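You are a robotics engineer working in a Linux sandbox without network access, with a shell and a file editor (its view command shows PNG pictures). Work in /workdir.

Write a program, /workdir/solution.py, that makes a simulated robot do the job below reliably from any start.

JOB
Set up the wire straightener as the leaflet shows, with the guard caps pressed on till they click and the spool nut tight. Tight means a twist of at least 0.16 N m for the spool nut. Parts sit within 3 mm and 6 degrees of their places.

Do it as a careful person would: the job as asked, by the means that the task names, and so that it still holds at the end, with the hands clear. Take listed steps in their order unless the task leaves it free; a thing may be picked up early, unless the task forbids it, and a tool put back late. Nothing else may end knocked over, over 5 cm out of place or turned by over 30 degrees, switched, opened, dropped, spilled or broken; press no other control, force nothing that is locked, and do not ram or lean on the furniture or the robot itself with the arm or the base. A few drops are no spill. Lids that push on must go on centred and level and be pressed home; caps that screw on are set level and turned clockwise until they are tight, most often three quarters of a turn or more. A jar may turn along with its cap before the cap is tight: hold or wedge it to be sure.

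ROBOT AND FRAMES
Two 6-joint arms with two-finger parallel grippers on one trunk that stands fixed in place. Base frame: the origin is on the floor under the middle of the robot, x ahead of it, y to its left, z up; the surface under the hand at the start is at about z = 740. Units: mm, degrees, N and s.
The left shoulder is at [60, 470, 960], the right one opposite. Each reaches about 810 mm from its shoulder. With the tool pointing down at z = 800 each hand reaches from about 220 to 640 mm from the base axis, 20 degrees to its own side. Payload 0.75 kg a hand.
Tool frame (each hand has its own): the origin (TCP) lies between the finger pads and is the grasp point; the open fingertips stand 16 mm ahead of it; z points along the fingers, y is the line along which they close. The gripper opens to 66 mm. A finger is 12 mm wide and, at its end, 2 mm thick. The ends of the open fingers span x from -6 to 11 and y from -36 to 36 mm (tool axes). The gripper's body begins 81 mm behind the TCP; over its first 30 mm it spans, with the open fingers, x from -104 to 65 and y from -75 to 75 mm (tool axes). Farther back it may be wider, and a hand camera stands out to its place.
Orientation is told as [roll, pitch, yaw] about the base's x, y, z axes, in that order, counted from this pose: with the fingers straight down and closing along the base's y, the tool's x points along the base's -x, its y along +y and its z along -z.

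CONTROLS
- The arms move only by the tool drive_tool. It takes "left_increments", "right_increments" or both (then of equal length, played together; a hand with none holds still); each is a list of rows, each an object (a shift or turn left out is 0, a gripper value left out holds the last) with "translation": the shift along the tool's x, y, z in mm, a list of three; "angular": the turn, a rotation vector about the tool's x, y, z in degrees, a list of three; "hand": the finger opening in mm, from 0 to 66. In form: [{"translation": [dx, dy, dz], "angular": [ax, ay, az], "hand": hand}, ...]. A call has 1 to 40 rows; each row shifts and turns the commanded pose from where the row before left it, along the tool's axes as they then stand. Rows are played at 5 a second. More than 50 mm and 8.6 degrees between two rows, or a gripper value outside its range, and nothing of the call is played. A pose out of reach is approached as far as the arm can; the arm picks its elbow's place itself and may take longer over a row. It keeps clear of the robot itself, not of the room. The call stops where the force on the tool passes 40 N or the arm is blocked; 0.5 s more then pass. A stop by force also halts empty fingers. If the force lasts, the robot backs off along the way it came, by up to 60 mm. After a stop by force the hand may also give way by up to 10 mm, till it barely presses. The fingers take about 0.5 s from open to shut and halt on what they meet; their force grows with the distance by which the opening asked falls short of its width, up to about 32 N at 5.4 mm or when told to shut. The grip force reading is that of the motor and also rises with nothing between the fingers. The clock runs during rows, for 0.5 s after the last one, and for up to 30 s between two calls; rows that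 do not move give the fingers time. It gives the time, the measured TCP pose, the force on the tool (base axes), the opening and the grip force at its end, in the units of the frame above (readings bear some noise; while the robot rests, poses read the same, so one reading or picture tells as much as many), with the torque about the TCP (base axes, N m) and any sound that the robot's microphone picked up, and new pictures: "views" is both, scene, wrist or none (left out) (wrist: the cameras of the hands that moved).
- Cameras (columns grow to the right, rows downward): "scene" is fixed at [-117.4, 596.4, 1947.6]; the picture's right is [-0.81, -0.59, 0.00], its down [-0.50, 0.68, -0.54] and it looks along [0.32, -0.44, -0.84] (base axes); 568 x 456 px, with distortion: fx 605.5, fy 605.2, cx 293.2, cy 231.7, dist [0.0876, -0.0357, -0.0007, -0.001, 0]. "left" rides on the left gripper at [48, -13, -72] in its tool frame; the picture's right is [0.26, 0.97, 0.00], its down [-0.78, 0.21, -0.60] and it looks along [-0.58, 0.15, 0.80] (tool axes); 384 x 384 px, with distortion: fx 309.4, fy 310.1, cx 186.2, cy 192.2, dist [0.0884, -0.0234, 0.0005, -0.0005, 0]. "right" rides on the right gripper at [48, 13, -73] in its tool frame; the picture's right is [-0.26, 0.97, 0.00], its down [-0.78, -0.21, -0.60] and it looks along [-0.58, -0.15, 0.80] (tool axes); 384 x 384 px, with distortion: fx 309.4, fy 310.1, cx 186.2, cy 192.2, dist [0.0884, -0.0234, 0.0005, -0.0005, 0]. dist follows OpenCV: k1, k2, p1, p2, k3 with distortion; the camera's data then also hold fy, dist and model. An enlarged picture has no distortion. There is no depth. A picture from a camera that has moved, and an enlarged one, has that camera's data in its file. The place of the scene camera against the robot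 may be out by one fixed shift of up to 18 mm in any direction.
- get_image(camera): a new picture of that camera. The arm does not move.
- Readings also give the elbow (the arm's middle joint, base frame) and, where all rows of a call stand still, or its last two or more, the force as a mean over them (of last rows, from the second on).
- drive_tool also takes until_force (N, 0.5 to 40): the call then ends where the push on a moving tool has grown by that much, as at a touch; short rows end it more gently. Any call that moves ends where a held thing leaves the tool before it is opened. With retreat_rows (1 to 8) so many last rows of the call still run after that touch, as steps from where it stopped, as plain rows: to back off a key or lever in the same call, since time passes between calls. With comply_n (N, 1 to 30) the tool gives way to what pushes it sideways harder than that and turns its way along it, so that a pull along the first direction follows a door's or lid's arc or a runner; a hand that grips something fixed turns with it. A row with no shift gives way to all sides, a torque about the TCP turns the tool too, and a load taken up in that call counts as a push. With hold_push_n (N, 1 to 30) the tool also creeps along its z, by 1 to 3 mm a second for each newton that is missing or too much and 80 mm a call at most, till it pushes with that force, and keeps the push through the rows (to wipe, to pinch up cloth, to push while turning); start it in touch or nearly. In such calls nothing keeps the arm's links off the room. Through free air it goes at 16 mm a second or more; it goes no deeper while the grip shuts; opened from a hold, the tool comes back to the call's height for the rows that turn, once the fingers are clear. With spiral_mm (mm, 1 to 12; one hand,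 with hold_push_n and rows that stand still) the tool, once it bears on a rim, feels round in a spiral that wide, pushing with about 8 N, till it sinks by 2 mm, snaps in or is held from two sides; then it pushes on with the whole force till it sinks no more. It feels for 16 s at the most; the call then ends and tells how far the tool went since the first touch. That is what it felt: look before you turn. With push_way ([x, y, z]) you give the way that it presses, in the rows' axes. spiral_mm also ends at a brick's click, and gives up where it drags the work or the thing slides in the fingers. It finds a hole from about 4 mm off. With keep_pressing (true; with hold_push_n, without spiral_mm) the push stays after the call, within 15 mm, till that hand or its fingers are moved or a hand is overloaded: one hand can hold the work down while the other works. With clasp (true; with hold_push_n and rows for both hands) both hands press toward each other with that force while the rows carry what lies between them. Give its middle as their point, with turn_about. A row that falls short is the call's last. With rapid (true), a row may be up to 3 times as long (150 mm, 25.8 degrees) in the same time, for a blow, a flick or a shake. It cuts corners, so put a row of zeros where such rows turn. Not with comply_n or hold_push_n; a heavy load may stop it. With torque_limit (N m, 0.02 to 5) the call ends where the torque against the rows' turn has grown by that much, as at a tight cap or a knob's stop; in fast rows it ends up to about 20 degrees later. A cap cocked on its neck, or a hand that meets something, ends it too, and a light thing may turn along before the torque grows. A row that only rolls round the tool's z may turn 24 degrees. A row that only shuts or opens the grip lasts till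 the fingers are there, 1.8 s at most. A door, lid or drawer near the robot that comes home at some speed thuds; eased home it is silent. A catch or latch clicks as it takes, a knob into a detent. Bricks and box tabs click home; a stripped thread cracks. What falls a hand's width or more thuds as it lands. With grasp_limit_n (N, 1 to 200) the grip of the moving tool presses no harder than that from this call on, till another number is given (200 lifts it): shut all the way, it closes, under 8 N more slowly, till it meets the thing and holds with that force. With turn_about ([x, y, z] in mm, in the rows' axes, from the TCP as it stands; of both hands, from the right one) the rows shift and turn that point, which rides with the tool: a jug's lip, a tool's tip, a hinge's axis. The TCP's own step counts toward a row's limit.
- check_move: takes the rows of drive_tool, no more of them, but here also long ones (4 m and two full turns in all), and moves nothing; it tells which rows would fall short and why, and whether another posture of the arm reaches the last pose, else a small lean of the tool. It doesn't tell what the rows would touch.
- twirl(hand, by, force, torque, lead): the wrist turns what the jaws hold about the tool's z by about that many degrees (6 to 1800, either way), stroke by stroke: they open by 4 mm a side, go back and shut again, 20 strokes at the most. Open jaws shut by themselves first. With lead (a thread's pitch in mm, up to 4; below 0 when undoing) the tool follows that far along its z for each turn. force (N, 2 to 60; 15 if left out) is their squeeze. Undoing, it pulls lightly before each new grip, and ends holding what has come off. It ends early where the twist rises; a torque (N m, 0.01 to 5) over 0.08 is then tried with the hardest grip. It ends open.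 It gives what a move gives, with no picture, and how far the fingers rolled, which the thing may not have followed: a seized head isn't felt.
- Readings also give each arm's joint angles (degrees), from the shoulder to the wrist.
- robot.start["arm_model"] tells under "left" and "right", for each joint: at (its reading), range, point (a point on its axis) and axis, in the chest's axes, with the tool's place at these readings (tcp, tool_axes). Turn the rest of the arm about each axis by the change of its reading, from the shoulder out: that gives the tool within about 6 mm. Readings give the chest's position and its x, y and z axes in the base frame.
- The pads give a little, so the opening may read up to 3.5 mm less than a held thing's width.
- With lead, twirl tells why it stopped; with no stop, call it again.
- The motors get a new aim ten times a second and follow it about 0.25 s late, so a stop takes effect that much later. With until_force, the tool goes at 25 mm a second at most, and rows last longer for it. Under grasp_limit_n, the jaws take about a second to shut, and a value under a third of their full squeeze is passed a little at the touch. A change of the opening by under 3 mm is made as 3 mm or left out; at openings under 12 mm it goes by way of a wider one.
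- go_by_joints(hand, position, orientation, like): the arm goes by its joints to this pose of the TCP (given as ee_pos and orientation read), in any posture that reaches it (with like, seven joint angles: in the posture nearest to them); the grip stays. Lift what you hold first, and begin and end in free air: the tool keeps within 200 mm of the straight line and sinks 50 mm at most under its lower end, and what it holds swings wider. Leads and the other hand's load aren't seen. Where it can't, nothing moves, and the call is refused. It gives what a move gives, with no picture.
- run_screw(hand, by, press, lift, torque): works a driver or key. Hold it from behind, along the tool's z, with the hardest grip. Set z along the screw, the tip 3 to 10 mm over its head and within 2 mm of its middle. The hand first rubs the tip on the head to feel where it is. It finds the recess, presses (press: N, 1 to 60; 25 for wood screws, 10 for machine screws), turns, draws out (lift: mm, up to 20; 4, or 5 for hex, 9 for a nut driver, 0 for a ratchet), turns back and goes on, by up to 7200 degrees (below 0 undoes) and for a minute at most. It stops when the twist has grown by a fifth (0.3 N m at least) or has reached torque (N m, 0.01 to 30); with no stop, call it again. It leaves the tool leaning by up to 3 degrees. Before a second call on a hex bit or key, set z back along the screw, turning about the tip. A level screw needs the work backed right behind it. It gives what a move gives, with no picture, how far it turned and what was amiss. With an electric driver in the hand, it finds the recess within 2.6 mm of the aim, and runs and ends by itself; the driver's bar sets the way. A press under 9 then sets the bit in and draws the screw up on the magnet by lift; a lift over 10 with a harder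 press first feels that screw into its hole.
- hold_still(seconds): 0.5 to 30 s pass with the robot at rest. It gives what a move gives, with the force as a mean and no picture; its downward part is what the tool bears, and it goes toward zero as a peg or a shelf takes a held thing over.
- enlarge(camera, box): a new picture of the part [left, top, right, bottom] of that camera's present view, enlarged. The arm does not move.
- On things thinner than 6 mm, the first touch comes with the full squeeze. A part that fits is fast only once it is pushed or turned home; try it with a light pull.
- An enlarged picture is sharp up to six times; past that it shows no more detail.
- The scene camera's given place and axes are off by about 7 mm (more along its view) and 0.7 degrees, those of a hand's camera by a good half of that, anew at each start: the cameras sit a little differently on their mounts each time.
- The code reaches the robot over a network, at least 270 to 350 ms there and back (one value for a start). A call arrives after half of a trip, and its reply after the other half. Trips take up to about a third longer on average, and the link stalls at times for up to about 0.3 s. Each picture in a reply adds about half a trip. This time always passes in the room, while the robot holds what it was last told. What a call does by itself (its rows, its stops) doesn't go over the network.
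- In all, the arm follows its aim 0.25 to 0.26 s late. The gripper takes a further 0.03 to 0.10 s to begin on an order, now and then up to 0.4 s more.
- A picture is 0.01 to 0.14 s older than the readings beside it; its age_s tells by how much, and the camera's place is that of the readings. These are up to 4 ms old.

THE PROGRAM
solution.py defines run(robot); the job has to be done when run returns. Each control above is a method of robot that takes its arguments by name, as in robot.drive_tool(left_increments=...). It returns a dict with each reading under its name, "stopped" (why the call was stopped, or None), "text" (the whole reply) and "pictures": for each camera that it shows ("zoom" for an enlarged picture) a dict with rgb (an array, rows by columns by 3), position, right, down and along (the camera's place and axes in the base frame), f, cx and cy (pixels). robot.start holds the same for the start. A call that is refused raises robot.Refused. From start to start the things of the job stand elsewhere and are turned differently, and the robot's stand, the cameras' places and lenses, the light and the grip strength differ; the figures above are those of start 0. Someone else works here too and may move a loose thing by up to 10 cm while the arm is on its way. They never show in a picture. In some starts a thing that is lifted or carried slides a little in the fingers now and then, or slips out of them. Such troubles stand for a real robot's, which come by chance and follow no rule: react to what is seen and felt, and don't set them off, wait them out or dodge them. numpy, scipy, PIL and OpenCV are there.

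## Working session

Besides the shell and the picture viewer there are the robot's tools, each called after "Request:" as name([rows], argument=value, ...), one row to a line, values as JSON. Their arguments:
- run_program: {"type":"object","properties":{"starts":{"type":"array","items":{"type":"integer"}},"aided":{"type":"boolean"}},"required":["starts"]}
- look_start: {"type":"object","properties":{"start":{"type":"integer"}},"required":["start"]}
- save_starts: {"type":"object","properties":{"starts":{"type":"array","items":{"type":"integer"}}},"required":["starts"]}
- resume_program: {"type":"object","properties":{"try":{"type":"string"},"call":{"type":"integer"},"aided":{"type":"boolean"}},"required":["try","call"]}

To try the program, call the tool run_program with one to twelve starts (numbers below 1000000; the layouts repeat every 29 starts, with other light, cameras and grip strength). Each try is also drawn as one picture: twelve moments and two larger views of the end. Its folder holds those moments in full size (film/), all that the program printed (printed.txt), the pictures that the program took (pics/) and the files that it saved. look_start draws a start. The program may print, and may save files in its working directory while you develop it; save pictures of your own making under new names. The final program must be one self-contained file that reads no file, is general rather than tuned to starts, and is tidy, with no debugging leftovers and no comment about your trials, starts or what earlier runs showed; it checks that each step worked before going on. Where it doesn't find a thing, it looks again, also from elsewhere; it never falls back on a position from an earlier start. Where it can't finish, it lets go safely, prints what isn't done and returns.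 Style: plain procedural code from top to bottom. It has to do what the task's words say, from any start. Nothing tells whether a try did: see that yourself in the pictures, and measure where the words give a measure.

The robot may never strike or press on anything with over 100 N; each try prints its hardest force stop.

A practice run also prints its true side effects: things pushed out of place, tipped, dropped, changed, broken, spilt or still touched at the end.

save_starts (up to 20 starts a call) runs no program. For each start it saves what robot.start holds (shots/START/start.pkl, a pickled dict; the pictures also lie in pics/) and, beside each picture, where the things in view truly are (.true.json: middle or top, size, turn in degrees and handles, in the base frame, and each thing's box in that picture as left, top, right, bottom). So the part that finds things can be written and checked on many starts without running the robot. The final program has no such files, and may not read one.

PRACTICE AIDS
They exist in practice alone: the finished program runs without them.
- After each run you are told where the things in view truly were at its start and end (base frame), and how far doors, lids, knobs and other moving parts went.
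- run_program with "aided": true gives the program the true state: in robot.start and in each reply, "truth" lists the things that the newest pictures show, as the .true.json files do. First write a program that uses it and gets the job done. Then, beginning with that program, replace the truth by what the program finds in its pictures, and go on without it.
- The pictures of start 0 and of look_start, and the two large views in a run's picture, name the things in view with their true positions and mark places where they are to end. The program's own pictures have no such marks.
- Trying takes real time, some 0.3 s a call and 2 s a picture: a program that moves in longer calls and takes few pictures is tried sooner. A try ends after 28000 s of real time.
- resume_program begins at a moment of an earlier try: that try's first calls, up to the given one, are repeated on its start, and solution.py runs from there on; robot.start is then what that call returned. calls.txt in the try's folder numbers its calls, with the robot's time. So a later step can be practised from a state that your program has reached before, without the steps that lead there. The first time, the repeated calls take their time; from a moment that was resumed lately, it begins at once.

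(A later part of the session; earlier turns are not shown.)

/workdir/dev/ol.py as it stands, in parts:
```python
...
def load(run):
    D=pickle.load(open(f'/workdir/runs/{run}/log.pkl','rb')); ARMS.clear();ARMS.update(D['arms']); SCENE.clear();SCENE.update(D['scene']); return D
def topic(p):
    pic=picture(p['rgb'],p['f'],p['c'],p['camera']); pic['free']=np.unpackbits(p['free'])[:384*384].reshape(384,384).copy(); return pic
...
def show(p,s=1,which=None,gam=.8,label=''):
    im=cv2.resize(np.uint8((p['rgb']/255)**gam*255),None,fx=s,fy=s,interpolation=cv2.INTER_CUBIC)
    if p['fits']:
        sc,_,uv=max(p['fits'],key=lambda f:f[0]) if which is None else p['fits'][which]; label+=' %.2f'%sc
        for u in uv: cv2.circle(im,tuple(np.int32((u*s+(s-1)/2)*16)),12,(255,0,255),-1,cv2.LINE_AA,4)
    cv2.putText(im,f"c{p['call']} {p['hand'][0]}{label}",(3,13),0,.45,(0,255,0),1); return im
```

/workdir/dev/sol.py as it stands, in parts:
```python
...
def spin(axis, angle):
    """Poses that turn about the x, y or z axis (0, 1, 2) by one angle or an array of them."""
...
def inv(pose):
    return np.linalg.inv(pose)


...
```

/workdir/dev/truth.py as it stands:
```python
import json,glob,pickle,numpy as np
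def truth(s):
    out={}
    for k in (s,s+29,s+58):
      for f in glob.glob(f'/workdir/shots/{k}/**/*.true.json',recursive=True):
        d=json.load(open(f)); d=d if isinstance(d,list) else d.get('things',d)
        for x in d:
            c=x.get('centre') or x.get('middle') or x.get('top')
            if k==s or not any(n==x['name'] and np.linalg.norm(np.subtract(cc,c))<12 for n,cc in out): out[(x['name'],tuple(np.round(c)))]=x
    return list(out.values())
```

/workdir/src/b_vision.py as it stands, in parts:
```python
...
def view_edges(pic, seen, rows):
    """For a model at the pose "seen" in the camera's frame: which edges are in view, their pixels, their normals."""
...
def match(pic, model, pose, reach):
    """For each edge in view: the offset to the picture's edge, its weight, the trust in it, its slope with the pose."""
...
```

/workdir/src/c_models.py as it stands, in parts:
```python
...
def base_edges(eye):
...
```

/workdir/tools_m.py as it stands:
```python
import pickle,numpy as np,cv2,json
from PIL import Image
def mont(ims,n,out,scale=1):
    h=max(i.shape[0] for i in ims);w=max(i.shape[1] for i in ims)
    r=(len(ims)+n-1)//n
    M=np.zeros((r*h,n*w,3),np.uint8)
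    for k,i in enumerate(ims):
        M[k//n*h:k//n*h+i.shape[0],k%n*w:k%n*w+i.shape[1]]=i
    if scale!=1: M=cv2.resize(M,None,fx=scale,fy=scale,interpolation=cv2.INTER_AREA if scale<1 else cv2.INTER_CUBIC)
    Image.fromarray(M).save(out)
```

```bash
cd /workdir && for s in 8 25; do echo; grep -v -E "scan|view|calibrate|spot|mount| base " runs/016_start$s/trace.txt | cut -c1-150 | awk '/===== nut/{n++} n>=1'; done; cat > tmp/t6.py <<'E'
from ol import *
D=load(sys.argv[1])
for n in map(int,sys.argv[2:]):
    c,o,r,a=D['log'][n-1]
    h=[k for k in o if 'increments' in k]; h=h[0].split('_')[0] if h else o.get('hand',o.get('camera'))
    print(n,c,len(o.get(h+'_increments',[])),{k:v for k,v in o.items() if 'incr' not in k},r['clock'],r.get(h+'_ee_pos'),r.get(h+'_orientation'),r.get(h+'_wrist_force'),r.get(h+'_ft_torque'),r.get(h+'_gripper_width'),r['stopped'],[l[:200] for l in r['text'].split('\n') if not __import__('re').match(r'(left_|right_|chest|clock|left joints|right joints)',l)])
E
./py tmp/t6.py 016_start21 478 479 480 481 482 483 491 492
```

```text
[513 984] ===== nut [-125.    0.   52.]
[515 989] examine 138 nut 1.16 [-2.5 -0.4 -0.7] 1 gap -2.1
[515 989] plan left 5.7 tilt 11 > 12 lift 10 seat
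[518 1010] take [-0.2  0.5  0.5] [519 1012] width -0.8
[522 1017] held 139 0.75 [ 1.  -0.1 -2.2] [1.6 1.  0.3]
[526 1023] ready [ 0.4 -0.4 -0.7]
[527 1025] feel 0 [-0.8 -0.1 -3.6] [-1.6  4.2  3. ]
[533 1032] placed 142 0.80 [-0.4 -0.3 10.2  0.5 -0.4 -0. ]
[533 1032] strokes left 252 tilt 0
[537 1037] placed 144 0.77 [-0.9 -0.5 10.1  0.4  0.   0. ]
[543 1059] stroke [0.09 0.08] 25.9 [-1.4 -1.3 -2.3] None
[550 1084] stroke [0.1  0.01] 27.8 [-0.7 -1.3  0.2] None
[557 1110] stroke [0.03 0.01] 25.9 [-0.3 -1.2  0.3] None
[563 1122] placed 146 0.77 [ 0.7 -0.3  7.5  0.6  0.1  0. ]
[570 1144] stroke [ 0.01 -0.01] 27.8 [ 0.1 -0.9 -0. ] None
[577 1170] stroke [0.12 0.08] 25.9 [-1.2 -1.1  0.4] None
[585 1197] stroke [ 0.1  -0.01] 27.8 [-0.5 -1.   0.5] None
[591 1209] placed 148 0.79 [-1.1 -0.2  4.6  0.6 -0.2  0. ]
[597 1231] stroke [ 0.11 -0.02] 25.9 [-0.2 -0.9 -2.2] None
[604 1257] stroke [0.02 0.03] 27.8 [ 0.6 -0.9 -0.7] None
[611 1281] stroke [0.12 0.55] 26.2 [ 1.9 -4.1 -0.9] None
[619 1293] placed 150 0.82 [-2.  -0.7  1.9  0.1  1.2 -0. ]
[621 1298] END None
[621 1298] real 2342

[622 1191] ===== nut [-125.    0.   52.]
[624 1199] examine 147 nut 1.21 [-3.   2.9  2.9] 0 gap 0.4
[624 1199] plan left 8.7 tilt 36 > 36 lift 10 seat
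[627 1204] take [-0.9  1.1 -0.6] [628 1206] width -2.4
[631 1214] held 148 0.90 [-0.3  0.2 -0. ] [ 0. -0. -0.]
[634 1218] ready [-0.4 -0.3 -1.1]
[635 1220] feel 0 [-0.5  1.4 -2.1] [-6.6  4.2  4.5]
[636 1222] feel 0 [ 0.6  0.2 -1.9] [-15.7  13.1   5.5]
[637 1225] feel 0.8 [-0.   0.2 -2.1] [-1.3  0.5  5.7]
[638 1229] feel 1.5 [ 0.8 -1.  -2.2] [ 2.  -3.1  2.7]
[639 1232] feel 2.2 [ 0.6  0.1 -2.1] [-6.2  5.3  1.3]
[640 1236] feel 1.2 [ 0.7 -0.  -2. ] [ 2.4 -2.4  4.7]
[641 1240] feel 3 [ 2.5 -0.9 -4.7] [ 1.2 -1.  -4.5]
[647 1247] placed 151 0.77 [-1.7  1.1  6.5 -0.1 -0.6  0. ]
[647 1247] strokes left 84 tilt 44
[651 1252] placed 153 0.68 [-1.4  0.8  7.  -0.3 -0.6  0. ]
[657 1266] stroke [-0.03  0.03] 26.1 [ 0.5  0.2 -0.2] None
[662 1279] stroke [-0.05  0.01] 26.1 [ 0.8 -0.6  0.4] None
[667 1291] stroke [-0.13 -0.15] 26.1 [ 0.7  1.1 -0.5] None
[672 1304] stroke [-0.14 -0.  ] 26.1 [ 0.9 -0.6  0.7] None
[679 1319] stroke [-0.01  0.01] 26.1 [ 0.7 -1.4  2.8] None
[686 1334] stroke [-0.12 -0.02] 26.1 [ 0.8  0.7 -0.3] None
[691 1346] stroke [-0.13  0.04] 26.1 [1.  0.1 0.5] None
[696 1359] stroke [-0.1   0.08] 26.1 [ 0.8 -0.2  1.2] None
[701 1371] stroke [-0.05 -0.01] 26.1 [0.9 0.3 1. ] None
[707 1381] placed 155 0.66 [-1.5  0.3  4.6 -0.2 -0.7 -0. ]
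[713 1395] stroke [-0.04 -0.06] 26.1 [ 0.9 -0.9  2.3] None
[720 1410] stroke [-0.06  0.02] 26.1 [ 1.  -0.1  0.9] None
[725 1422] stroke [-0.11 -0.06] 26.1 [0.9 0.8 1.5] None
[730 1435] stroke [-0.05  0.1 ] 26.1 [ 1.1 -1.4  1.2] None
[735 1447] stroke [-0.09  0.03] 26.1 [ 1.3 -1.2  1.5] None
[740 1460] stroke [-0.16  0.09] 26.1 [ 1.2 -1.6  1.6] None
[745 1473] stroke [-0.09  0.04] 26.1 [ 1.1 -0.8  1.2] None
[750 1485] stroke [-0.06  0.01] 26.1 [ 1.1 -1.5  1.7] None
[756 1495] placed 157 0.73 [-2.6  0.2  1.9 -0.1 -0.4  0. ]
[763 1511] stroke [-0.09 -0.09] 26.0 [ 0.1 -0.9  3.2] None
[770 1526] stroke [ 0.01 -0.06] 26.3 [-0.3 -0.2  0.2] None
[775 1538] stroke [-0.07 -0.1 ] 26.1 [-0.2 -0.9  2.2] None
[781 1552] stroke [-0.13 -0.11] 26.1 [-0.3  0.1  0.8] None
[787 1561] placed 159 0.75 [-2.9 -0.2  0.3  0.2 -0.2  0. ]
[793 1576] stroke [-0.12 -0.01] 26.3 [-0.1 -1.7  0.7] None
[798 1588] stroke [-0.13 -0.01] 26.1 [ 0.1 -1.9  1.3] None
[803 1601] stroke [-0.13 -0.01] 26.1 [-0.1 -2.2  0.6] None
[808 1614] stroke [0.01 0.04] 26.3 [ 0.  -1.8 -0.6] None
[814 1623] placed 161 0.76 [-3.  -0.1 -0.6  0.2 -0.1 -0. ]
[819 1637] stroke [ 0.27 -0.06] 26.4 [-0.4  0.2 -3.1] None
[825 1650] stroke [ 0.22 -0.09] 26.5 [-0.5 -0.1 -0.6] None
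[830 1660] stroke [0.34] 27.0 [-5.2 -6.1 -1.2] None
[836 1669] placed 163 0.77 [-3.1  0.5 -0.4  0.1 -0.2  0. ]
[838 1676] END None
[838 1676] real 3423
478 drive_tool 1 {} 1033.4 [350.1, 132.9, 830.6] [4.0, -5.1, 82.2] [-7.0, 8.7, 1.9] [-0.11, -0.17, -0.04] 38.7 None []
479 drive_tool 2 {} 1035.0 [351.2, 132.6, 830.7] [3.7, -5.0, 82.4] [-4.8, 5.2, 2.5] [-0.32, -0.19, -0.02] 26.2 None []
480 drive_tool 1 {} 1036.3 [351.4, 132.9, 830.5] [3.2, -4.8, 76.6] [9.9, -11.0, -3.2] [0.29, 0.53, 0.15] 26.2 None []
481 drive_tool 40 {'torque_limit': 0.3} 1047.4 [362.1, 130.5, 834.1] [2.0, -11.0, -162.9] [3.0, -0.2, -3.4] [0.07, -0.1, 0.09] 22.9 None []
482 drive_tool 1 {'torque_limit': 0.3} 1048.6 [364.0, 130.4, 834.6] [2.8, -10.6, -168.2] [2.3, -0.2, -4.1] [-0.23, -0.4, 0.2] 21.6 None []
483 drive_tool 2 {} 1050.3 [352.6, 126.4, 834.6] [2.0, -11.4, -170.4] [1.4, 0.1, 2.7] [-0.26, -0.17, 0.11] 39.6 None []
491 drive_tool 2 {} 1070.6 [351.1, 132.9, 829.4] [3.4, -5.2, 82.6] [-2.3, 4.1, 4.5] [-0.38, 0.09, 0.04] 26.2 None []
492 drive_tool 1 {} 1071.8 [351.3, 133.3, 829.3] [3.2, -4.8, 81.1] [11.5, -15.4, -4.8] [0.3, 0.24, 0.72] 26.2 None []
```

```bash
cd /workdir && grep -E "STOPPED|HEARD" runs/016_start25/trace.txt runs/016_start8/trace.txt | cut -c1-170; cat > tmp/t7.py <<'E'
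from ol import *
D=load(sys.argv[1])
for n in range(int(sys.argv[2]),int(sys.argv[3])):
    c,o,r,a=D['log'][n-1]
    if c=='drive_tool' and 'left_increments' in o and r['left_gripper_width']<30:
        rows=o['left_increments']; rot=Rotation.from_euler('xyz',r['left_orientation'],degrees=True).as_matrix()@spin(1,np.pi)[:3,:3]
        print(n,len(rows),r['left_orientation'],r['left_wrist_force'],r['left_ft_torque'],'tool %.2f'%-np.dot(r['left_ft_torque'],rot[:,2]),r['left_gripper_width'],r['stopped'] and r['stopped'][:60])
E
./py tmp/t7.py 016_start25 785 831;  ./py tmp/t7.py 016_start8 600 613
```

```text
runs/016_start25/trace.txt:[289 526] HEARD snap
runs/016_start25/trace.txt:[315 574] STOPPED drive_tool stopped in row 3 (left hand): the force on the tool passed its limit at 49 N (the readings
runs/016_start25/trace.txt:[442 852] STOPPED drive_tool stopped in row 3 (left hand): the force on the tool passed its limit at 51 N (the readings
runs/016_start25/trace.txt:[481 925] HEARD snap
runs/016_start25/trace.txt:[496 959] HEARD pop
runs/016_start25/trace.txt:[564 1082] HEARD snap
runs/016_start8/trace.txt:[339 651] HEARD snap
runs/016_start8/trace.txt:[340 652] HEARD pop
runs/016_start8/trace.txt:[341 654] HEARD snap
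runs/016_start8/trace.txt:[405 784] STOPPED drive_tool stopped in row 3 (left hand): the force on the tool passed its limit at 40 N (the readings
runs/016_start8/trace.txt:[406 786] STOPPED drive_tool stopped in row 2 (left hand): the force on the tool passed its limit at 52 N (the readings
runs/016_start8/trace.txt:[407 787] STOPPED drive_tool stopped in row 3 (left hand): the force on the tool passed its limit at 40 N (the readings
runs/016_start8/trace.txt:[409 790] HEARD pop
runs/016_start8/trace.txt:[439 863] HEARD snap
runs/016_start8/trace.txt:[488 950] STOPPED drive_tool stopped in row 6 (left hand): the force on the tool passed its limit at 40 N (the readings
runs/016_start8/trace.txt:[610 1280] STOPPED drive_tool stopped in row 31 (left hand): the torque grew by the amount asked; the commanded pose is 
791 2 [4.2, -44.8, 1.7] [-5.8, 6.6, 1.7] [-0.11, -0.27, -0.23] tool -0.06 26.3 None
792 1 [4.6, -43.9, -4.5] [20.7, -21.1, -8.5] [0.37, -0.08, 0.19] tool -0.12 26.3 None
793 13 [1.3, -41.1, -82.3] [-18.3, 8.6, 5.0] [-0.06, -0.33, 0.26] tool -0.01 26.3 None
796 2 [4.3, -44.6, 1.8] [-10.6, 11.5, 3.8] [-0.07, 0.1, 0.02] tool 0.05 26.7 None
797 1 [4.8, -44.1, -4.6] [17.6, -18.4, -5.2] [0.45, -0.08, 0.26] tool -0.13 26.3 None
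798 13 [1.3, -41.2, -82.8] [-19.4, 11.3, 6.5] [-0.19, -0.26, 0.18] tool -0.01 26.1 None
801 2 [4.5, -44.6, 1.7] [-10.5, 12.0, 2.5] [-0.27, 0.02, -0.08] tool 0.13 26.7 None
802 1 [4.6, -43.9, -4.8] [22.5, -22.5, -8.8] [0.38, -0.11, 0.19] tool -0.13 26.3 None
803 13 [1.4, -41.4, -82.0] [-16.2, 5.6, 3.7] [-0.05, -0.5, 0.41] tool -0.01 26.1 None
806 2 [4.2, -44.6, 1.7] [-16.0, 17.1, 3.4] [-0.13, -0.08, -0.12] tool 0.01 27.0 None
807 1 [3.8, -43.7, -3.1] [14.5, -16.7, -4.4] [0.4, -0.05, 0.4] tool 0.01 27.0 None
808 13 [1.0, -41.0, -82.3] [-18.2, 7.9, 4.2] [0.01, -0.34, 0.34] tool 0.04 26.3 None
817 2 [4.8, -44.5, 1.5] [-16.9, 18.8, 3.6] [-0.22, -0.25, -0.26] tool -0.01 26.3 None
818 1 [2.3, -43.9, -1.2] [20.5, -21.5, -8.2] [0.31, -0.01, 0.68] tool 0.27 26.9 None
819 13 [1.1, -40.9, -82.3] [-20.5, 8.3, 5.6] [-0.04, -0.27, 0.15] tool -0.06 26.4 None
823 2 [4.2, -44.8, 2.0] [9.8, -11.3, 3.0] [0.14, 0.3, 0.38] tool 0.14 26.3 None
824 1 [2.4, -44.2, -1.7] [19.4, -20.6, -6.8] [0.36, 0.03, 0.66] tool 0.22 27.0 None
825 13 [1.3, -41.1, -82.3] [-17.5, 7.5, 6.2] [0.02, -0.28, 0.13] tool -0.09 26.5 None
829 2 [4.1, -44.3, 1.9] [0.7, -0.8, 0.9] [-0.05, -0.31, -0.14] tool -0.04 26.3 None
830 1 [2.2, -43.9, -1.3] [17.6, -20.8, 0.2] [0.32, 0.19, 0.79] tool 0.34 27.0 None
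601 2 [-1.2, 1.1, 79.4] [10.3, -12.1, 0.4] [0.34, 0.42, 0.02] tool 0.02 27.8 None
602 1 [-1.4, 1.0, 73.6] [-4.5, 4.8, 0.5] [0.1, 0.13, 0.02] tool 0.02 27.8 None
603 40 [1.1, 1.1, -166.6] [9.5, -11.2, -0.1] [-0.08, -0.3, 0.02] tool 0.02 27.8 None
604 1 [1.1, 1.2, -172.4] [6.4, -7.5, -0.1] [-0.08, -0.16, 0.03] tool 0.03 27.8 None
608 2 [-1.2, 1.0, 79.5] [9.4, -11.1, -0.4] [0.22, 0.27, 0.01] tool 0.01 25.9 None
609 1 [-1.3, 1.0, 74.3] [-2.0, 3.3, -0.4] [0.16, 0.27, 0.12] tool 0.12 25.9 None
610 40 [1.2, -0.6, -104.2] [-0.7, -0.1, 0.6] [0.08, 0.0, 0.0] tool -0.00 26.2 stopped in row 31 (left hand): the torque grew by the amount
611 1 [1.2, -0.6, -104.3] [-3.7, 3.0, 0.5] [-0.15, -0.18, 0.55] tool 0.55 26.2 None
```

```bash
cd /workdir && grep -v -E "scan|view|calibrate|spot|mount" runs/016_start25/trace.txt | cut -c1-130 | awk '/=====/{n++} n>=9 && n<=10'; grep -v -E "scan|view|calibrate|spot|mount" runs/016_start8/trace.txt | cut -c1-130 | awk '/=====/{n++} n==12'
```

```text
[273 489] ===== cap [-40.   18.   46.2]
[276 503] examine 90 cap 0.87 [-1.9  0.1  0.9] 0 gap 0.2
[276 503] plan left 8.5 tilt 24 > 25 lift 3 seat
[278 510] take [ 0.6 -1.   0.2] [279 511] width -1.0
[282 516] held 91 0.86 [-0.5  0.3 -1. ] [-0.3  0.7  0.1]
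[283 516] base 92 0.78 74 [ 0.1 -1.5 -0.8 -0.8 -0.2  0.2]
[285 520] ready [-0.  -0.2 -1.3]
[286 522] feel 0 [-0.5  0.9 -0.7] [ 3.7 -4.1  1.9]
[287 523] feel 0 [ 0.2  0.4 -3.8] [-9.6 10.3  3.6]
[288 524] down [ 0.4  0.2 -0.2] [ 2.7 -3.8  4.2]
[289 526] HEARD snap
[289 526] press 8 [0.6 0.2 0.2] [ 6.2 -4.6 10.9] snap
[294 532] placed 93 0.76 [-0.2  0.8 -0.9 -0.8 -0.7  0. ]
[294 532] ===== cap [104.  -18.   46.2]
[296 539] examine 94 cap 0.77 [  6.1   2.6 -19.7] 90 gap -10.1
[298 544] examine 95 cap 0.83 [-0.4 -0.3  0.8] 86 gap -0.8
[298 544] plan left 13.0 tilt 38 > 48 lift 3 seat
[300 551] take [-0.3 -0.1 -0.1] [301 552] width -1.4
[304 560] held 96 0.77 [-0.9  0.3  0.1] [ 0.4 -1.7  0.5]
[305 560] base 97 0.78 64 [-2.6 -0.8  4.2 -0.1 -0.2  0.3]
[309 565] ready [ 1.2 -0.1  0.2]
[310 567] feel 0 [ 1.2  3.6 -4.6] [-3.8  3.8  6.2]
[311 568] down [ 2.3 -0.3  2. ] [-10.7   9.    5.9]
[312 569] press 8 [3.8 1.5 3.7] [-4.2  1.4 20.2] None
[313 571] press 13 [10.8 11.8 -6.4] [10.3 -8.4 23.2] None
[314 572] press 18 [10.6 12.3 -6.3] [ 4.3 -7.3 32. ] None
[315 574] STOPPED drive_tool stopped in row 3 (left hand): the force on the tool passed its limit at 49 N (the readings
[315 574] press 23 [10.1 11.8 -5.6] [-5.7  3.   0.7] None
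[321 580] held 98 0.49 [-1.5 -2.  -1.8] [ 3.9 -9.   4.8]
[321 580] put aside inf
[323 587] held 99 0.53 [8.  0.2 5.8] [ 2.1 30.3  0.8]
[325 590] set down [-0.3  0.  -0.7]
[329 596] examine 100 cap 0.87 [ 1.1  4.  -2.5] 89 gap -8.4
[331 616] examine 101 cap 0.93 [-0.3 -0.7 -1.3] 90 gap -8.5
[331 616] plan left 19.4 tilt 12 > 12 lift 0 [326.  96. 749.]
[333 630] take [0.4 0.6 0.5] [334 632] width -1.4
[337 637] held 102 0.93 [-0.   0.4 -1.1] [ 0.2  1.2 -1.2]
[339 640] set down [ 0.8  0.1 -2.1]
[343 648] examine 103 cap 0.90 [-1.3 -3.3 -0.3] 90 gap -2.2
[343 648] plan left 11.6 tilt 36 > 54 lift 3 seat
[348 657] take [ 1.1 -0.1  0.7] [349 658] width -1.4
[352 668] held 104 0.83 [-1.7  0.  -6. ] [-0.1  3.4  0.4]
[353 668] base 105 0.68 50 [-1.1  0.7  1.4 -0.   0.2 -0.3]
[354 670] ready [-0.5 -0.7  0.6]
[355 672] feel 0 [-0.9  1.8 -4.1] [-9.1  6.5  9.1]
[356 673] down [ 0.4 -0.1  2.8] [-7.2  5.1  7.1]
[357 674] feel 0 [ 0.4 -0.2 -4.4] [ 6.9 -6.5  8.9]
[358 675] down [ 0.7 -0.5  2.7] [-7.4  5.9  7.6]
[359 679] feel 0.8 [ 0.1  1.5 -4. ] [-9.3  5.5 10. ]
[360 680] down [0.6 0.8 3. ] [-9.3  6.7  6.3]
[361 683] feel 1.5 [ 0.2  2.2 -4.1] [-3.9  2.6  7.4]
[362 684] down [1.2 1.1 2.9] [-0.8  1.6  5.7]
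[363 687] feel 2.2 [ 1.1  2.  -4.1] [ 3.5 -2.7  6.6]
[364 688] down [1.5 1.3 2.8] [ 2.2 -1.6  5.8]
[365 692] feel 1.2 [ 1.   1.1 -4.1] [-12.3   6.5   7.7]
[366 693] down [1.4 0.4 2.8] [ 2.5 -1.7  5.1]
[367 696] feel 3 [ 1.5  1.7 -4.2] [10.2 -8.3  6.1]
[368 697] down [2.1 1.2 2.6] [11.6 -7.9 -1.8]
[371 700] held 106 0.79 [ 0.1 -0.  -0.1] [-0.3  0.5 -0.4]
[372 700] base 107 0.74 53 [ 0.9 -0.  -0.5 -0.1  0.2  0.3]
[375 705] ready [0.6 0.1 0.5]
[376 706] feel 0 [-0.1  2.3 -3.3] [ 7.3 -4.5  6.7]
[377 707] down [ 0.3 -0.1  3.6] [-0.9  1.5  5.7]
[378 709] feel 0 [ 0.  -0.2 -3.8] [-3.3  1.4 11.3]
[379 710] down [ 0.2 -0.9  3.5] [-12.4   9.8   6.7]
[380 713] feel 0.8 [-0.7  1.6 -3.2] [-1.2  0.1  7. ]
[381 714] down [0.  0.6 3.6] [-13.9  11.3   8.9]
[382 717] feel 1.5 [-0.1  1.9 -3.1] [-11.1   6.6   7.9]
[383 718] down [0.9 0.4 3.5] [-0.5  2.6  7.8]
[384 722] feel 2.2 [ 0.3  2.3 -3.2] [ 5.2 -6.5  5.8]
[385 723] down [1.2 1.  3.6] [2.  0.1 6.9]
[386 726] feel 1.2 [ 0.6  1.4 -3.2] [-10.8   6.5   9.2]
[387 727] down [0.9 1.5 3.6] [ 5.  -1.3  6.8]
[388 730] feel 3 [ 1.4  2.1 -3.2] [ 5.5 -4.4  4.6]
[389 731] down [1.8 2.1 3.3] [ 8.  -3.4  6.3]
[392 734] held 108 0.78 [ 0.1 -0.  -0.1] [-0.   0.3 -0.1]
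[393 734] base 109 0.73 55 [-0.1 -0.5  0.1  0.  -0.   0.1]
[394 737] ready [-0.4 -0.2 -0.5]
[395 738] feel 0 [-0.3  0.3 -3.2] [-10.6   6.5   8.7]
[396 739] down [ 0.8 -0.7  3.6] [-6.   5.9  7. ]
[397 741] feel 0 [-0.2  1.6 -3. ] [ 14.5 -11.5  -2.9]
[398 742] down [0.3 1.4 3.7] [-13.5  10.    7.7]
[399 745] feel 0.8 [-0.2  1.  -3. ] [-7.4  5.   9.3]
[400 748] feel 1.5 [ 0.7  0.7 -3.2] [-5.9  4.1  6.3]
[401 749] down [ 1.9 -1.   4.1] [ 1.9 -1.4  4. ]
[402 752] feel 2.2 [ 0.8  1.2 -3. ] [ 1.6 -1.6  5.7]
[403 756] feel 1.2 [ 0.8  0.8 -3.1] [ 4.  -2.8  7.7]
[404 757] down [ 1.5 -0.3  4. ] [ 2.4 -0.2  6.6]
[405 760] feel 3 [ 1.8  1.  -3.4] [10.8 -7.5  3.9]
[406 761] down [2.3 0.  3.5] [11.6 -6.6 -0.1]
[407 763] put aside inf
[409 771] held 110 0.82 [-0.1  0.   0.4] [-0.3 -0.9 -0.4]
[411 774] set down [ 0.8 -0.8  2.1]
[415 786] examine 111 cap 0.89 [-0.5 -4.4  1.3] 91 gap 3.3
[417 800] examine 112 cap 0.99 [-0.4  1.2 -5.6] 88 gap -2.4
[419 809] examine 113 cap 0.93 [-0.9 -1.  -0.6] 91 gap -2.9
[419 809] plan left 12.4 tilt 34 > 54 lift 3 seat
[421 815] take [-0.8  1.2  0.5] [422 817] width -1.4
[425 826] held 114 0.85 [ 1.4  0.2 -1.4] [-0.3 -2.9  0.4]
[426 826] base 115 0.64 19 [ 0.2 -4.  -1.4 -0.1  0.1 -0.6]
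[430 832] ready [-0.5 -0.1  2.2]
[431 834] feel 0 [-2.   1.2 -5. ] [-1.5  2.7  9.7]
[432 835] down [-0.4 -0.9  2. ] [-12.6  10.5   8.9]
[433 836] feel 0 [ 0.3  0.2 -4.8] [ 13.2 -11.3  -1.2]
[434 837] down [ 1.2 -0.7  2.1] [ 2.  -1.3  5.1]
[435 840] feel 0.8 [ 0.7  1.8 -4.7] [-8.5  4.4 10.3]
[436 842] down [1.4 0.4 2.4] [-9.7  8.1  7.7]
[437 845] feel 1.5 [ 0.9  2.1 -4.6] [-6.5  4.   8.7]
[438 846] down [1.  1.  1.9] [ 7.6 -2.4  7.1]
[439 847] press 8 [ 8.5  9.4 -5.8] [-4.   4.2 16.6] None
[440 849] press 13 [ 8.2 10.2 -6.1] [ 6.8 -7.5 23.9] None
[441 850] press 18 [ 7.8 10.3 -6.2] [-0.9 -3.5 34.3] None
[442 852] STOPPED drive_tool stopped in row 3 (left hand): the force on the tool passed its limit at 51 N (the readings
[442 852] press 23 [ 7.7  9.1 -5.5] [-0.2 -0.4 -0.3] None
[448 858] held 116 0.81 [-5.3  0.4 -6.5] [-2.1  1.2  1.4]
[449 858] base 117 0.59 23 [ 0.7 -3.7 -1.6  0.   0.3  0.1]
[449 858] UNWORKABLE [-37.  55.  64. -51.  80. 115.] [-9.36]
[449 858] UNWORKABLE [-37.  55.  64. -51.  80. 115.] [-9.36]
[449 858] put aside inf
[451 868] held 118 0.40 [ 3.2 -2.2  0.4] [-4.5 13.7  6.5]
[453 871] set down [ 1.1 -2.3  3.1]
[457 876] examine 119 cap 0.96 [-1.3 -2.7 -6.8] 3 gap -3.3
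[460 889] examine 120 cap 0.95 [ 0.7 -0.7  0.5] 1 gap -2.5
[460 889] plan right 6.8 tilt 17 > 18 lift 3 seat
[464 898] take [-0.5 -0.9 -1.3] [465 899] width -1.4
[468 903] held 121 0.79 [-0.1 -0.2  0.8] [ 2.1 -1.4 -0.7]
[469 903] base 122 0.58 61 [-0.2  0.7 -3.1 -0.   0.1  0.1]
[472 908] ready [0.6 0.1 0.2]
[473 909] feel 0 [-0.2 -0.4 -2.4] [2.  3.6 4.6]
[474 911] feel 0 [ 0.3  0.7 -3.9] [4.1 5.6 6.1]
[475 912] down [0.6 1.1 3.2] [-4.  -7.2  7.5]
[476 915] feel 0.8 [-0.8 -0.2 -4.2] [ -9.3 -13.7   4.3]
[477 916] down [0.2 1.2 3.2] [ -7.  -12.5   5.3]
[478 920] feel 1.5 [-2.4  0.  -5.4] [ -8.5 -10.7   4.9]
[479 921] down [-1.9  0.9 -0.3] [ -8.8 -14.4   1.6]
[480 923] press 8 [-2.2  0.8 -2.6] [ 1.6  3.9 10.9] None
[481 925] HEARD snap
[481 925] press 13 [-2.7  0.2 -3.1] [ 1.1  4.  -3.5] snap
[486 931] placed 123 0.24 [ 0.9 -0.9 -1.2 -1.7 -0.5 -0. ]
[488 934] examine 124 cap 1.05 [-2.6  0.8 -3.8] 1 gap 36.5
[491 947] examine 125 cap 1.03 [-0.8 -0.3  1.8] 0 gap 38.3
[491 947] plan left 9.5 tilt 6 > 6 lift 3 seat
[494 955] take [ 0.8 -0.9  1. ] [495 957] width -1.1
[496 959] HEARD pop
[498 960] held 126 0.79 [ 0.5  0.2 -0.2] [-1.5 -0.6 -0.2]
[499 960] base 127 0.61 58 [ 0.3 -3.6  3.6  0.1 -0.2 -1.2]
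[502 966] ready [ 0.4  0.6 -0.1]
[503 968] feel 0 [-1.1  1.3 -1.3] [ 3.  -7.1  2.3]
[504 969] feel 0 [-1.4  1.5 -6.2] [-9.  14.3  0.6]
[505 971] press 8 [-2.4  0.1 -5.5] [ 5.5 -7.8  7.3] None
[506 973] press 13 [-2.6  0.2 -5.4] [ 14.7 -19.5  -0.7] None
[507 974] press 18 [-2.5  0.5 -5.2] [ 6.8 -7.3  2.7] None
[508 976] press 23 [-2.3  0.7 -6. ] [ 13.2 -14.7   7.8] None
[509 978] press 28 [-2.4  0.8 -6.2] [ 14.5 -17.6  13.1] None
[513 983] held 128 0.80 [-0.3  0.   0.1] [ 0.1 -2.2  0.1]
[514 983] base 129 0.66 45 [-2.7 -0.1  2.7 -0.  -0.2 -0.1]
[515 986] ready [ 0.4  0.  -0.9]
[516 988] feel 0 [-2.   0.1 -2.9] [ 0.9 -1.2  4.3]
[517 989] feel 0 [-0.9 -0.9 -5.9] [-1.8  1.7  2.9]
[518 991] press 8 [-0.7  0.6 -1.7] [  6.6 -11.2  13.1] None
[519 993] press 13 [-0.6  0.6 -1.9] [-1.3  5.  15. ] None
[520 994] press 18 [-2.3  1.1 -8.7] [ 5.4 -5.3 12.9] None
[521 996] press 23 [-2.6  1.1 -8.9] [ 9.5 -8.6  6.1] None
[522 998] press 28 [-2.9  1.1 -9.1] [1.1 4.7 9.9] None
[526 1002] held 130 0.82 [-0.6  0.3 -1.8] [ -2.2 -23.9  -0.9]
[527 1002] base 131 0.71 53 [ 1.3 -0.2 -2.  -0.2  0.   0.2]
[530 1010] ready [-0.2 -0.6  0.4]
[531 1011] feel 0 [-4.2 -0.2 -8.5] [-5.  11.2  2.1]
[532 1013] put aside 2.6111309341002658
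[534 1021] held 132 0.77 [ 0.1 -0.1 -0.5] [-0.3 -0.8 -0.1]
[536 1025] set down [-0.1  0.3 -0.3]
[540 1032] examine 133 cap 1.10 [ 0.5 -1.2 -0.9] 1 gap -1.2
[540 1032] plan left 7.9 tilt 24 > 24 lift 3 seat
[542 1038] take [ 0.5 -0.1  0.8] [543 1040] width -1.2
[546 1045] held 134 0.78 [ 0.1  0.2 -0.3] [ 0.2 -0.7  0.1]
[547 1045] base 135 0.83 60 [ 2.9  1.5 -3.4 -0.   0.4  0.2]
[549 1050] ready [-0.5 -0.4  0. ]
[550 1052] feel 0 [ 0.5  1.8 -3.6] [-10.2   8.5   4.2]
[551 1053] down [ 1.8 -0.6  2.9] [-3.1  3.9  7.4]
[552 1055] feel 0 [ 0.5  0.4 -3.8] [  9.1 -10.8  -3.4]
[553 1056] down [ 0.1 -0.5  3.2] [-4.3  4.9  6.4]
[554 1060] feel 0.8 [-0.   2.2 -4. ] [-7.4  5.5  5.1]
[555 1061] down [0.9 0.9 3.2] [-11.8  12.1   5.2]
[556 1064] feel 1.5 [ 1.3  1.9 -3.8] [-4.   3.8  4.5]
[557 1066] down [1.8 0.7 2.9] [-5.1  5.   6.6]
[558 1069] feel 2.2 [ 1.2  2.2 -3.6] [-9.6  7.1  2.7]
[559 1071] down [ 2.4 -0.8  3. ] [ 2.2 -2.2  5.6]
[560 1074] feel 1.2 [ 1.2  1.9 -3.8] [-0.7  0.6  6.9]
[561 1075] down [1.7 1.  2.9] [-10.4  11.9   8.1]
[562 1079] feel 3 [ -1.5   1.1 -10.1] [ 8.1 -9.1 -3.1]
[563 1080] press 8 [-1.5  0.8 -2.1] [ 10.2 -14.2   1.9] None
[564 1082] HEARD snap
[564 1082] press 13 [-2.2  0.8 -2.8] [  6.1 -11.4   6.7] snap
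[569 1089] placed 136 0.83 [ 1.9 -1.5 -4.5  0.3  0.1  0. ]
[476 926] ===== spool [-125.    0.   27.]
[485 940] examine 131 spool 1.03 [-1.7  2.6 -1.1] 7 gap 0.3
[487 944] examine 132 spool 1.07 [-0.1  4.7 -1.1] 21 gap -0.9
[488 950] STOPPED drive_tool stopped in row 6 (left hand): the force on the tool passed its limit at 40 N (the readings
[489 950] examine 133 spool 1.05 [ 0.3  0.7 -0.1] 22 gap -1.0
[489 950] plan left 5.9 tilt 25 > 12 lift 0 seat
[496 961] take [-3.3  1.5 -1.3] [497 962] width -2.2
[502 970] held 134 0.92 [1. 0. 0.] [-1.4  0.3 -0.3]
[503 970] base 135 0.64 53 [ 0.5  0.4 -0.   0.  -0.   0.1]
[505 974] ready [-0.4  0.1 -1.1]
[506 976] feel 0 [-1.1  0.7 -3.4] [-5.9  7.3  1.7]
[507 978] down [0.7 0.3 0.1] [ 2.  -2.3  4.5]
[511 983] base 136 0.89 156 [-0.1  0.1  0.2 -0.2 -0.   0.1]
[513 984] placed 137 0.78 [ 0.   0.7  0.3  0.1  0.2 -0. ]
```

```bash
cd /workdir && cat > tmp/t8.py <<'E'
from ol import *
D=load(sys.argv[1])
mont([show(D['pics'][int(i)],1,label=' #'+i) for i in sys.argv[2:]],3,'tmp/a.png')
E
./py tmp/t8.py 016_start25 92 97 105 115 122 127 96 114 123
```

```text
(no output)
```

View /workdir/tmp/a.png

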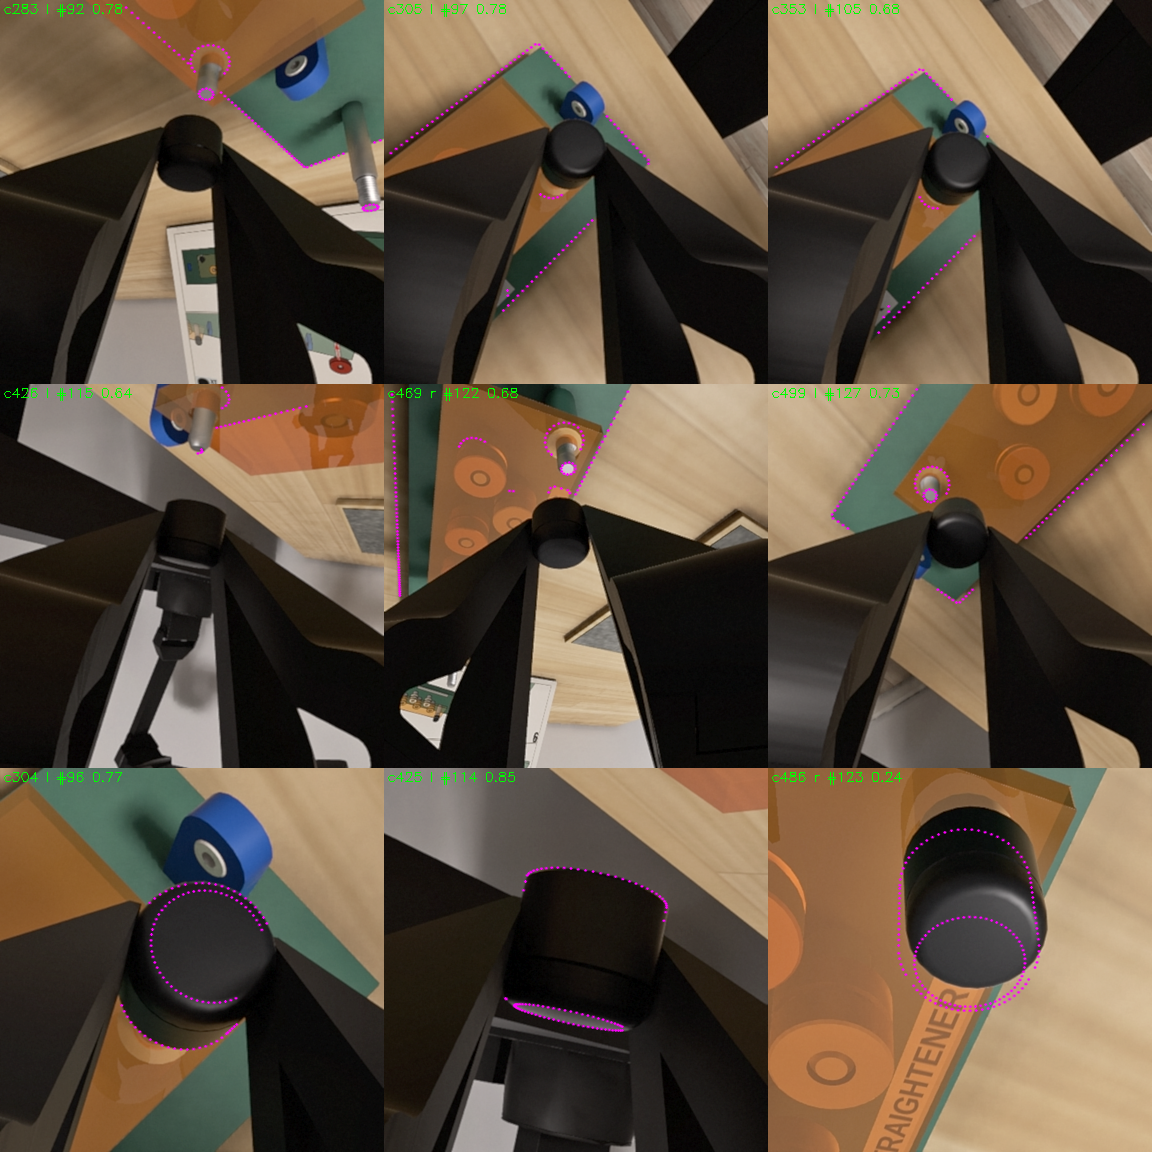

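```bash
cd /workdir && cat > tmp/t9.py <<'E'
from ol import *
D=load('016_start25')
ims=[]
for i in (97,105):
    p=D['pics'][i]; pic=topic(p); im=cv2.resize(np.uint8((p['rgb']/255)**.7*255)[20:220,:300],None,fx=2.1,fy=2.1,interpolation=cv2.INTER_CUBIC)
    base=D['pics'][89]['base']
    for pose,c in ((base,(255,255,0)),):
        seen=inv(pic['camera'])@pose; print(inv(seen)[:3,3]); keep,uv,_=view_edges(pic,seen,base_edges(inv(seen)[:3,3]))
        for u in uv[keep]: cv2.circle(im,tuple(np.int32(((u-(0,20))*2.1+.55)*16)),14,c,-1,cv2.LINE_AA,4)
    ims.append(im)
mont(ims,2,'tmp/a.png')
for i,p in enumerate(D['pics']):
    if i>20 and p['f']<330 and p['fits']: print(i,p['hand'][0],np.round(p['fits'][0][1][:3,3],1),end='; ')
E
./py tmp/t9.py
```

```text
[ 69.83 -24.93 162.29]
[ 59.28 -29.83 163.05]
52 l [479.5  29.2 760.4]; 53 l [479.6  28.4 760.7]; 57 l [478.3  29.8 759.4]; 58 l [477.9  29.4 758.2]; 62 r [478.2  28.5 759.1]; 63 r [477.6  27.9 757.9]; 67 r [478.   28.5 758.2]; 68 r [478.   28.4 757.5]; 72 r [477.8  28.4 757.8]; 73 r [478.   28.5 757.7]; 77 r [478.2  28.  759.9]; 78 r [477.8  28.2 758.2]; 82 r [477.   28.5 757.2]; 83 r [477.3  28.4 756.8]; 85 r [ 563.2 -339.4  763.9]; 86 r [444.9  21.9 822.8]; 87 r [477.4  26.9 756.9]; 88 r [478.9  27.1 759.4]; 89 r [446.6  22.9 792.4]; 92 l [478.5  28.6 758.6]; 97 l [480.9  29.8 762.8]; 105 l [482.1  29.3 764.2]; 107 l [481.2  29.2 763.7]; 109 l [481.2  29.8 763.8]; 115 l [480.3  33.7 762.4]; 117 l [479.8  33.3 762.1]; 122 r [481.5  29.1 760.7]; 127 l [480.5  32.5 764.3]; 129 l [483.1  33.1 767. ]; 131 l [481.8  33.  765. ]; 135 l [479.2  31.  761.7]; 139 l [476.6  30.5 761.1]; 140 l [475.4  31.9 760.4]; 144 l [475.6  31.3 760.6]; 145 l [475.4  31.9 760.4]; 149 l [475.6  32.  760.5]; 150 l [475.4  31.9 760.4]; 152 l [475.4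  31.9 760.4]; 154 l [475.4  31.9 760.4]; 156 l [475.4  31.9 760.4]; 158 l [475.4  31.9 760.4]; 160 l [475.4  31.9 760.4]; 162 l [475.4  31.9 760.4]; 
```

View /workdir/tmp/a.png

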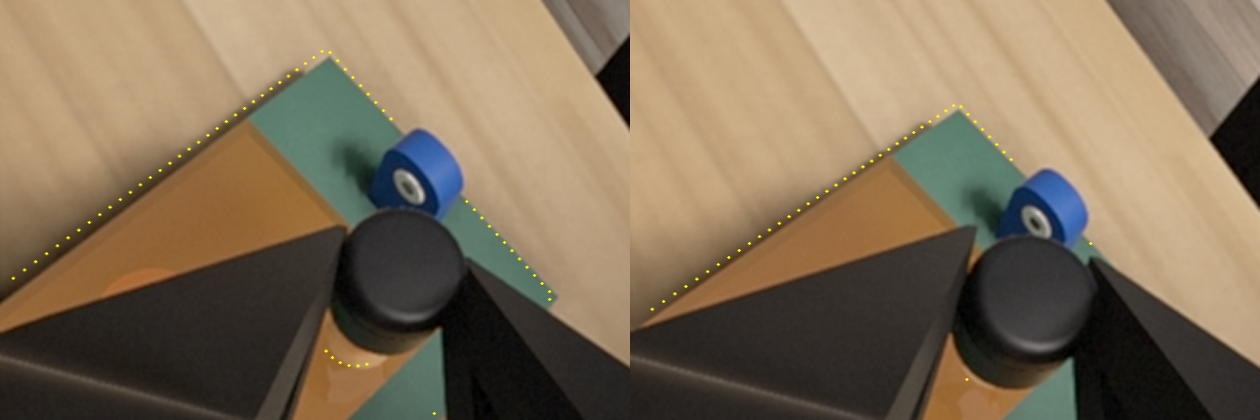

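```bash
cd /workdir && ./py tmp/t1.py 016_start8 484 486 488 490 491 492 493 494 495 496 | cut -c1-330; ./py tmp/t8.py 016_start8 131 132 133 98 92 93
```

```text
484 drive_tool left 9 pos [311.8, 416.3, 798.5] cmd [304.6 427.2 791.2] q [-10.   7. 140.  -5.  34.   4.] [10.0, 7.4, 0.0, 139.6, 4.9, 34.2, -4.2] F [1.7, 1.6, 9.6] sag [-1.5  4.6 -1.   2.6  1.8 -2. ] ['stops so far: 3, the hardest at 52 N']
486 drive_tool left 4 pos [302.1, 420.7, 798.2] cmd [300.  433.7 790.4] q [ -4.  10. 138. -14.  41.  12.] [4.0, 9.6, 0.0, 137.6, 14.2, 41.4, -11.8] F [-9.3, 2.4, 25.4] sag [-1.4  4.  -0.4  3.2  1.6 -2.6] ['stops so far: 3, the hardest at 52 N']
488 drive_tool left 6 pos [306.0, 431.5, 802.5] cmd [301.7 444.1 789. ] q [  8.  16. 132. -27.  54.  21.] [-8.4, 15.8, 0.0, 132.2, 27.1, 54.3, -21.2] F [-0.1, 0.0, 4.8] sag [-1.1  3.4 -0.6  3.8  1.  -3.2] ['stops so far: 4, the hardest at 52 N', 'stopped in row 6 (left hand): the force on the tool passed its limit at 40 N (the r
490 drive_tool left 1 pos [304.5, 446.9, 791.7] cmd [305.  446.  790.3] q [  9.  17. 132. -22.  52.  19.] [-8.7, 16.9, 0.0, 132.2, 22.4, 51.6, -19.3] F [-5.3, 0.5, 5.3] sag [-1.1  3.4 -0.6  3.8  1.  -3.2] ['stops so far: 4, the hardest at 52 N']
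491 drive_tool left 1 pos [308.1, 446.5, 791.0] cmd [306.8 445.9 791.8] q [  9.  17. 132. -23.  51.  20.] [-8.6, 16.9, 0.0, 132.1, 23.0, 50.7, -19.6] F [3.3, 2.4, 1.0] sag [-0.8  2.8 -0.2  3.2  0.4 -2.6] ['stops so far: 4, the hardest at 52 N']
492 drive_tool left 1 pos [306.9, 445.3, 790.2] cmd [306.7 446.2 793.7] q [  9.  17. 133. -24.  50.  20.] [-8.7, 16.8, 0.0, 132.5, 23.5, 50.4, -20.0] F [9.4, 0.8, -5.3] sag [-0.4  2.2  0.2  2.6  0.3 -2. ] ['stops so far: 4, the hardest at 52 N']
493 drive_tool left 1 pos [308.5, 445.9, 792.1] cmd [307.5 446.3 796.3] q [  9.  16. 133. -24.  50.  21.] [-9.2, 16.5, 0.0, 132.6, 24.4, 50.4, -21.0] F [9.1, 0.8, -8.1] sag [-0.   1.6  0.4  2.   0.3 -1.4] ['stops so far: 4, the hardest at 52 N']
494 drive_tool left 4 pos [307.4, 444.2, 770.8] cmd [304.8 444.4 769.4] q [  9.  21. 133. -27.  47.  24.] [-9.2, 20.5, 0.0, 133.0, 26.7, 46.6, -23.8] F [1.5, 0.9, 5.2] sag [ 0.   1.   0.6  1.4  0.3 -1. ] ['stops so far: 4, the hardest at 52 N']
495 drive_tool left 1 pos [308.0, 443.7, 771.1] cmd [309.5 445.2 775.2] q [  9.  20. 133. -27.  46.  24.] [-9.2, 20.4, 0.0, 133.0, 26.9, 46.5, -24.4] F [7.4, 0.7, -7.2] sag [ 0.   1.   0.6  1.4  0.3 -1. ] ['stops so far: 4, the hardest at 52 N']
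496 drive_tool left 1 pos [309.5, 443.9, 772.8] cmd [313.9 444.8 777.3] q [  9.  20. 133. -27.  46.  24.] [-9.3, 20.1, 0.0, 133.0, 27.2, 46.4, -24.3] F [3.0, 1.1, -6.4] sag [ 0.1  0.6  0.5  0.8  0.3 -1. ] ['stops so far: 4, the hardest at 52 N']
```

View /workdir/tmp/a.png

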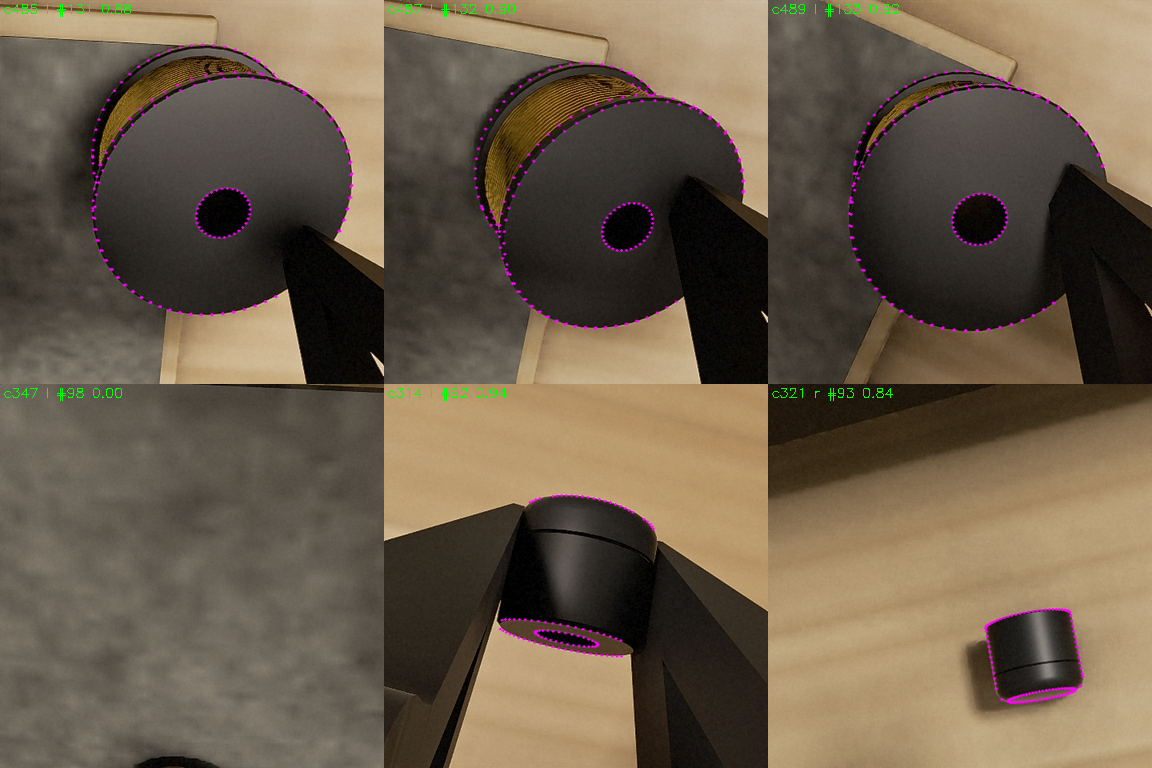

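```bash
cd /workdir && cat > tmp/t10.py <<'E'
from ol import *
import glob,re
seen=set()
for f in sorted(glob.glob('runs/01[0-9]_*/log.pkl')):
    try: D=pickle.load(open(f,'rb'))
    except Exception as e: continue
    for n,e in enumerate(D['log']):
        r=e[2]
        for l in r['text'].split('\n'):
            if not re.match(r'(left_|right_|chest|clock|left joints|right joints|stops so far|[\d.]+ times)',l):
                k=re.sub(r'[-\d.]+|left|right','#',l)
                if k not in seen: seen.add(k); print(f[5:16],n+1,l[:420])
E
./py tmp/t10.py
```

```text
010_start25 85 stopped in row 4 (left hand): the force on the tool passed its limit at 40 N (the readings are from after the stop); the commanded pose is now the measured one
012_start14 325 heard: snap
012_start14 446 fingers rolled: 163.0
012_start14 446 strokes: 5
012_start14 446 stopped: the arm has no room for the strokes
013_start14 161 stopped in row 4 (left hand): the held thing left the tool; the commanded pose is now the measured one
015_start14 9 stopped in row 5 (left hand): the torque grew by the amount asked; the commanded pose is now the measured one
016_start25 496 heard: pop
016_start8/ 313 left hand out of reach, approached as far as the arm can: row 29 (row 29: the arm would meet the robot's body; short by 18.0 mm and 0.0 degrees)
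```

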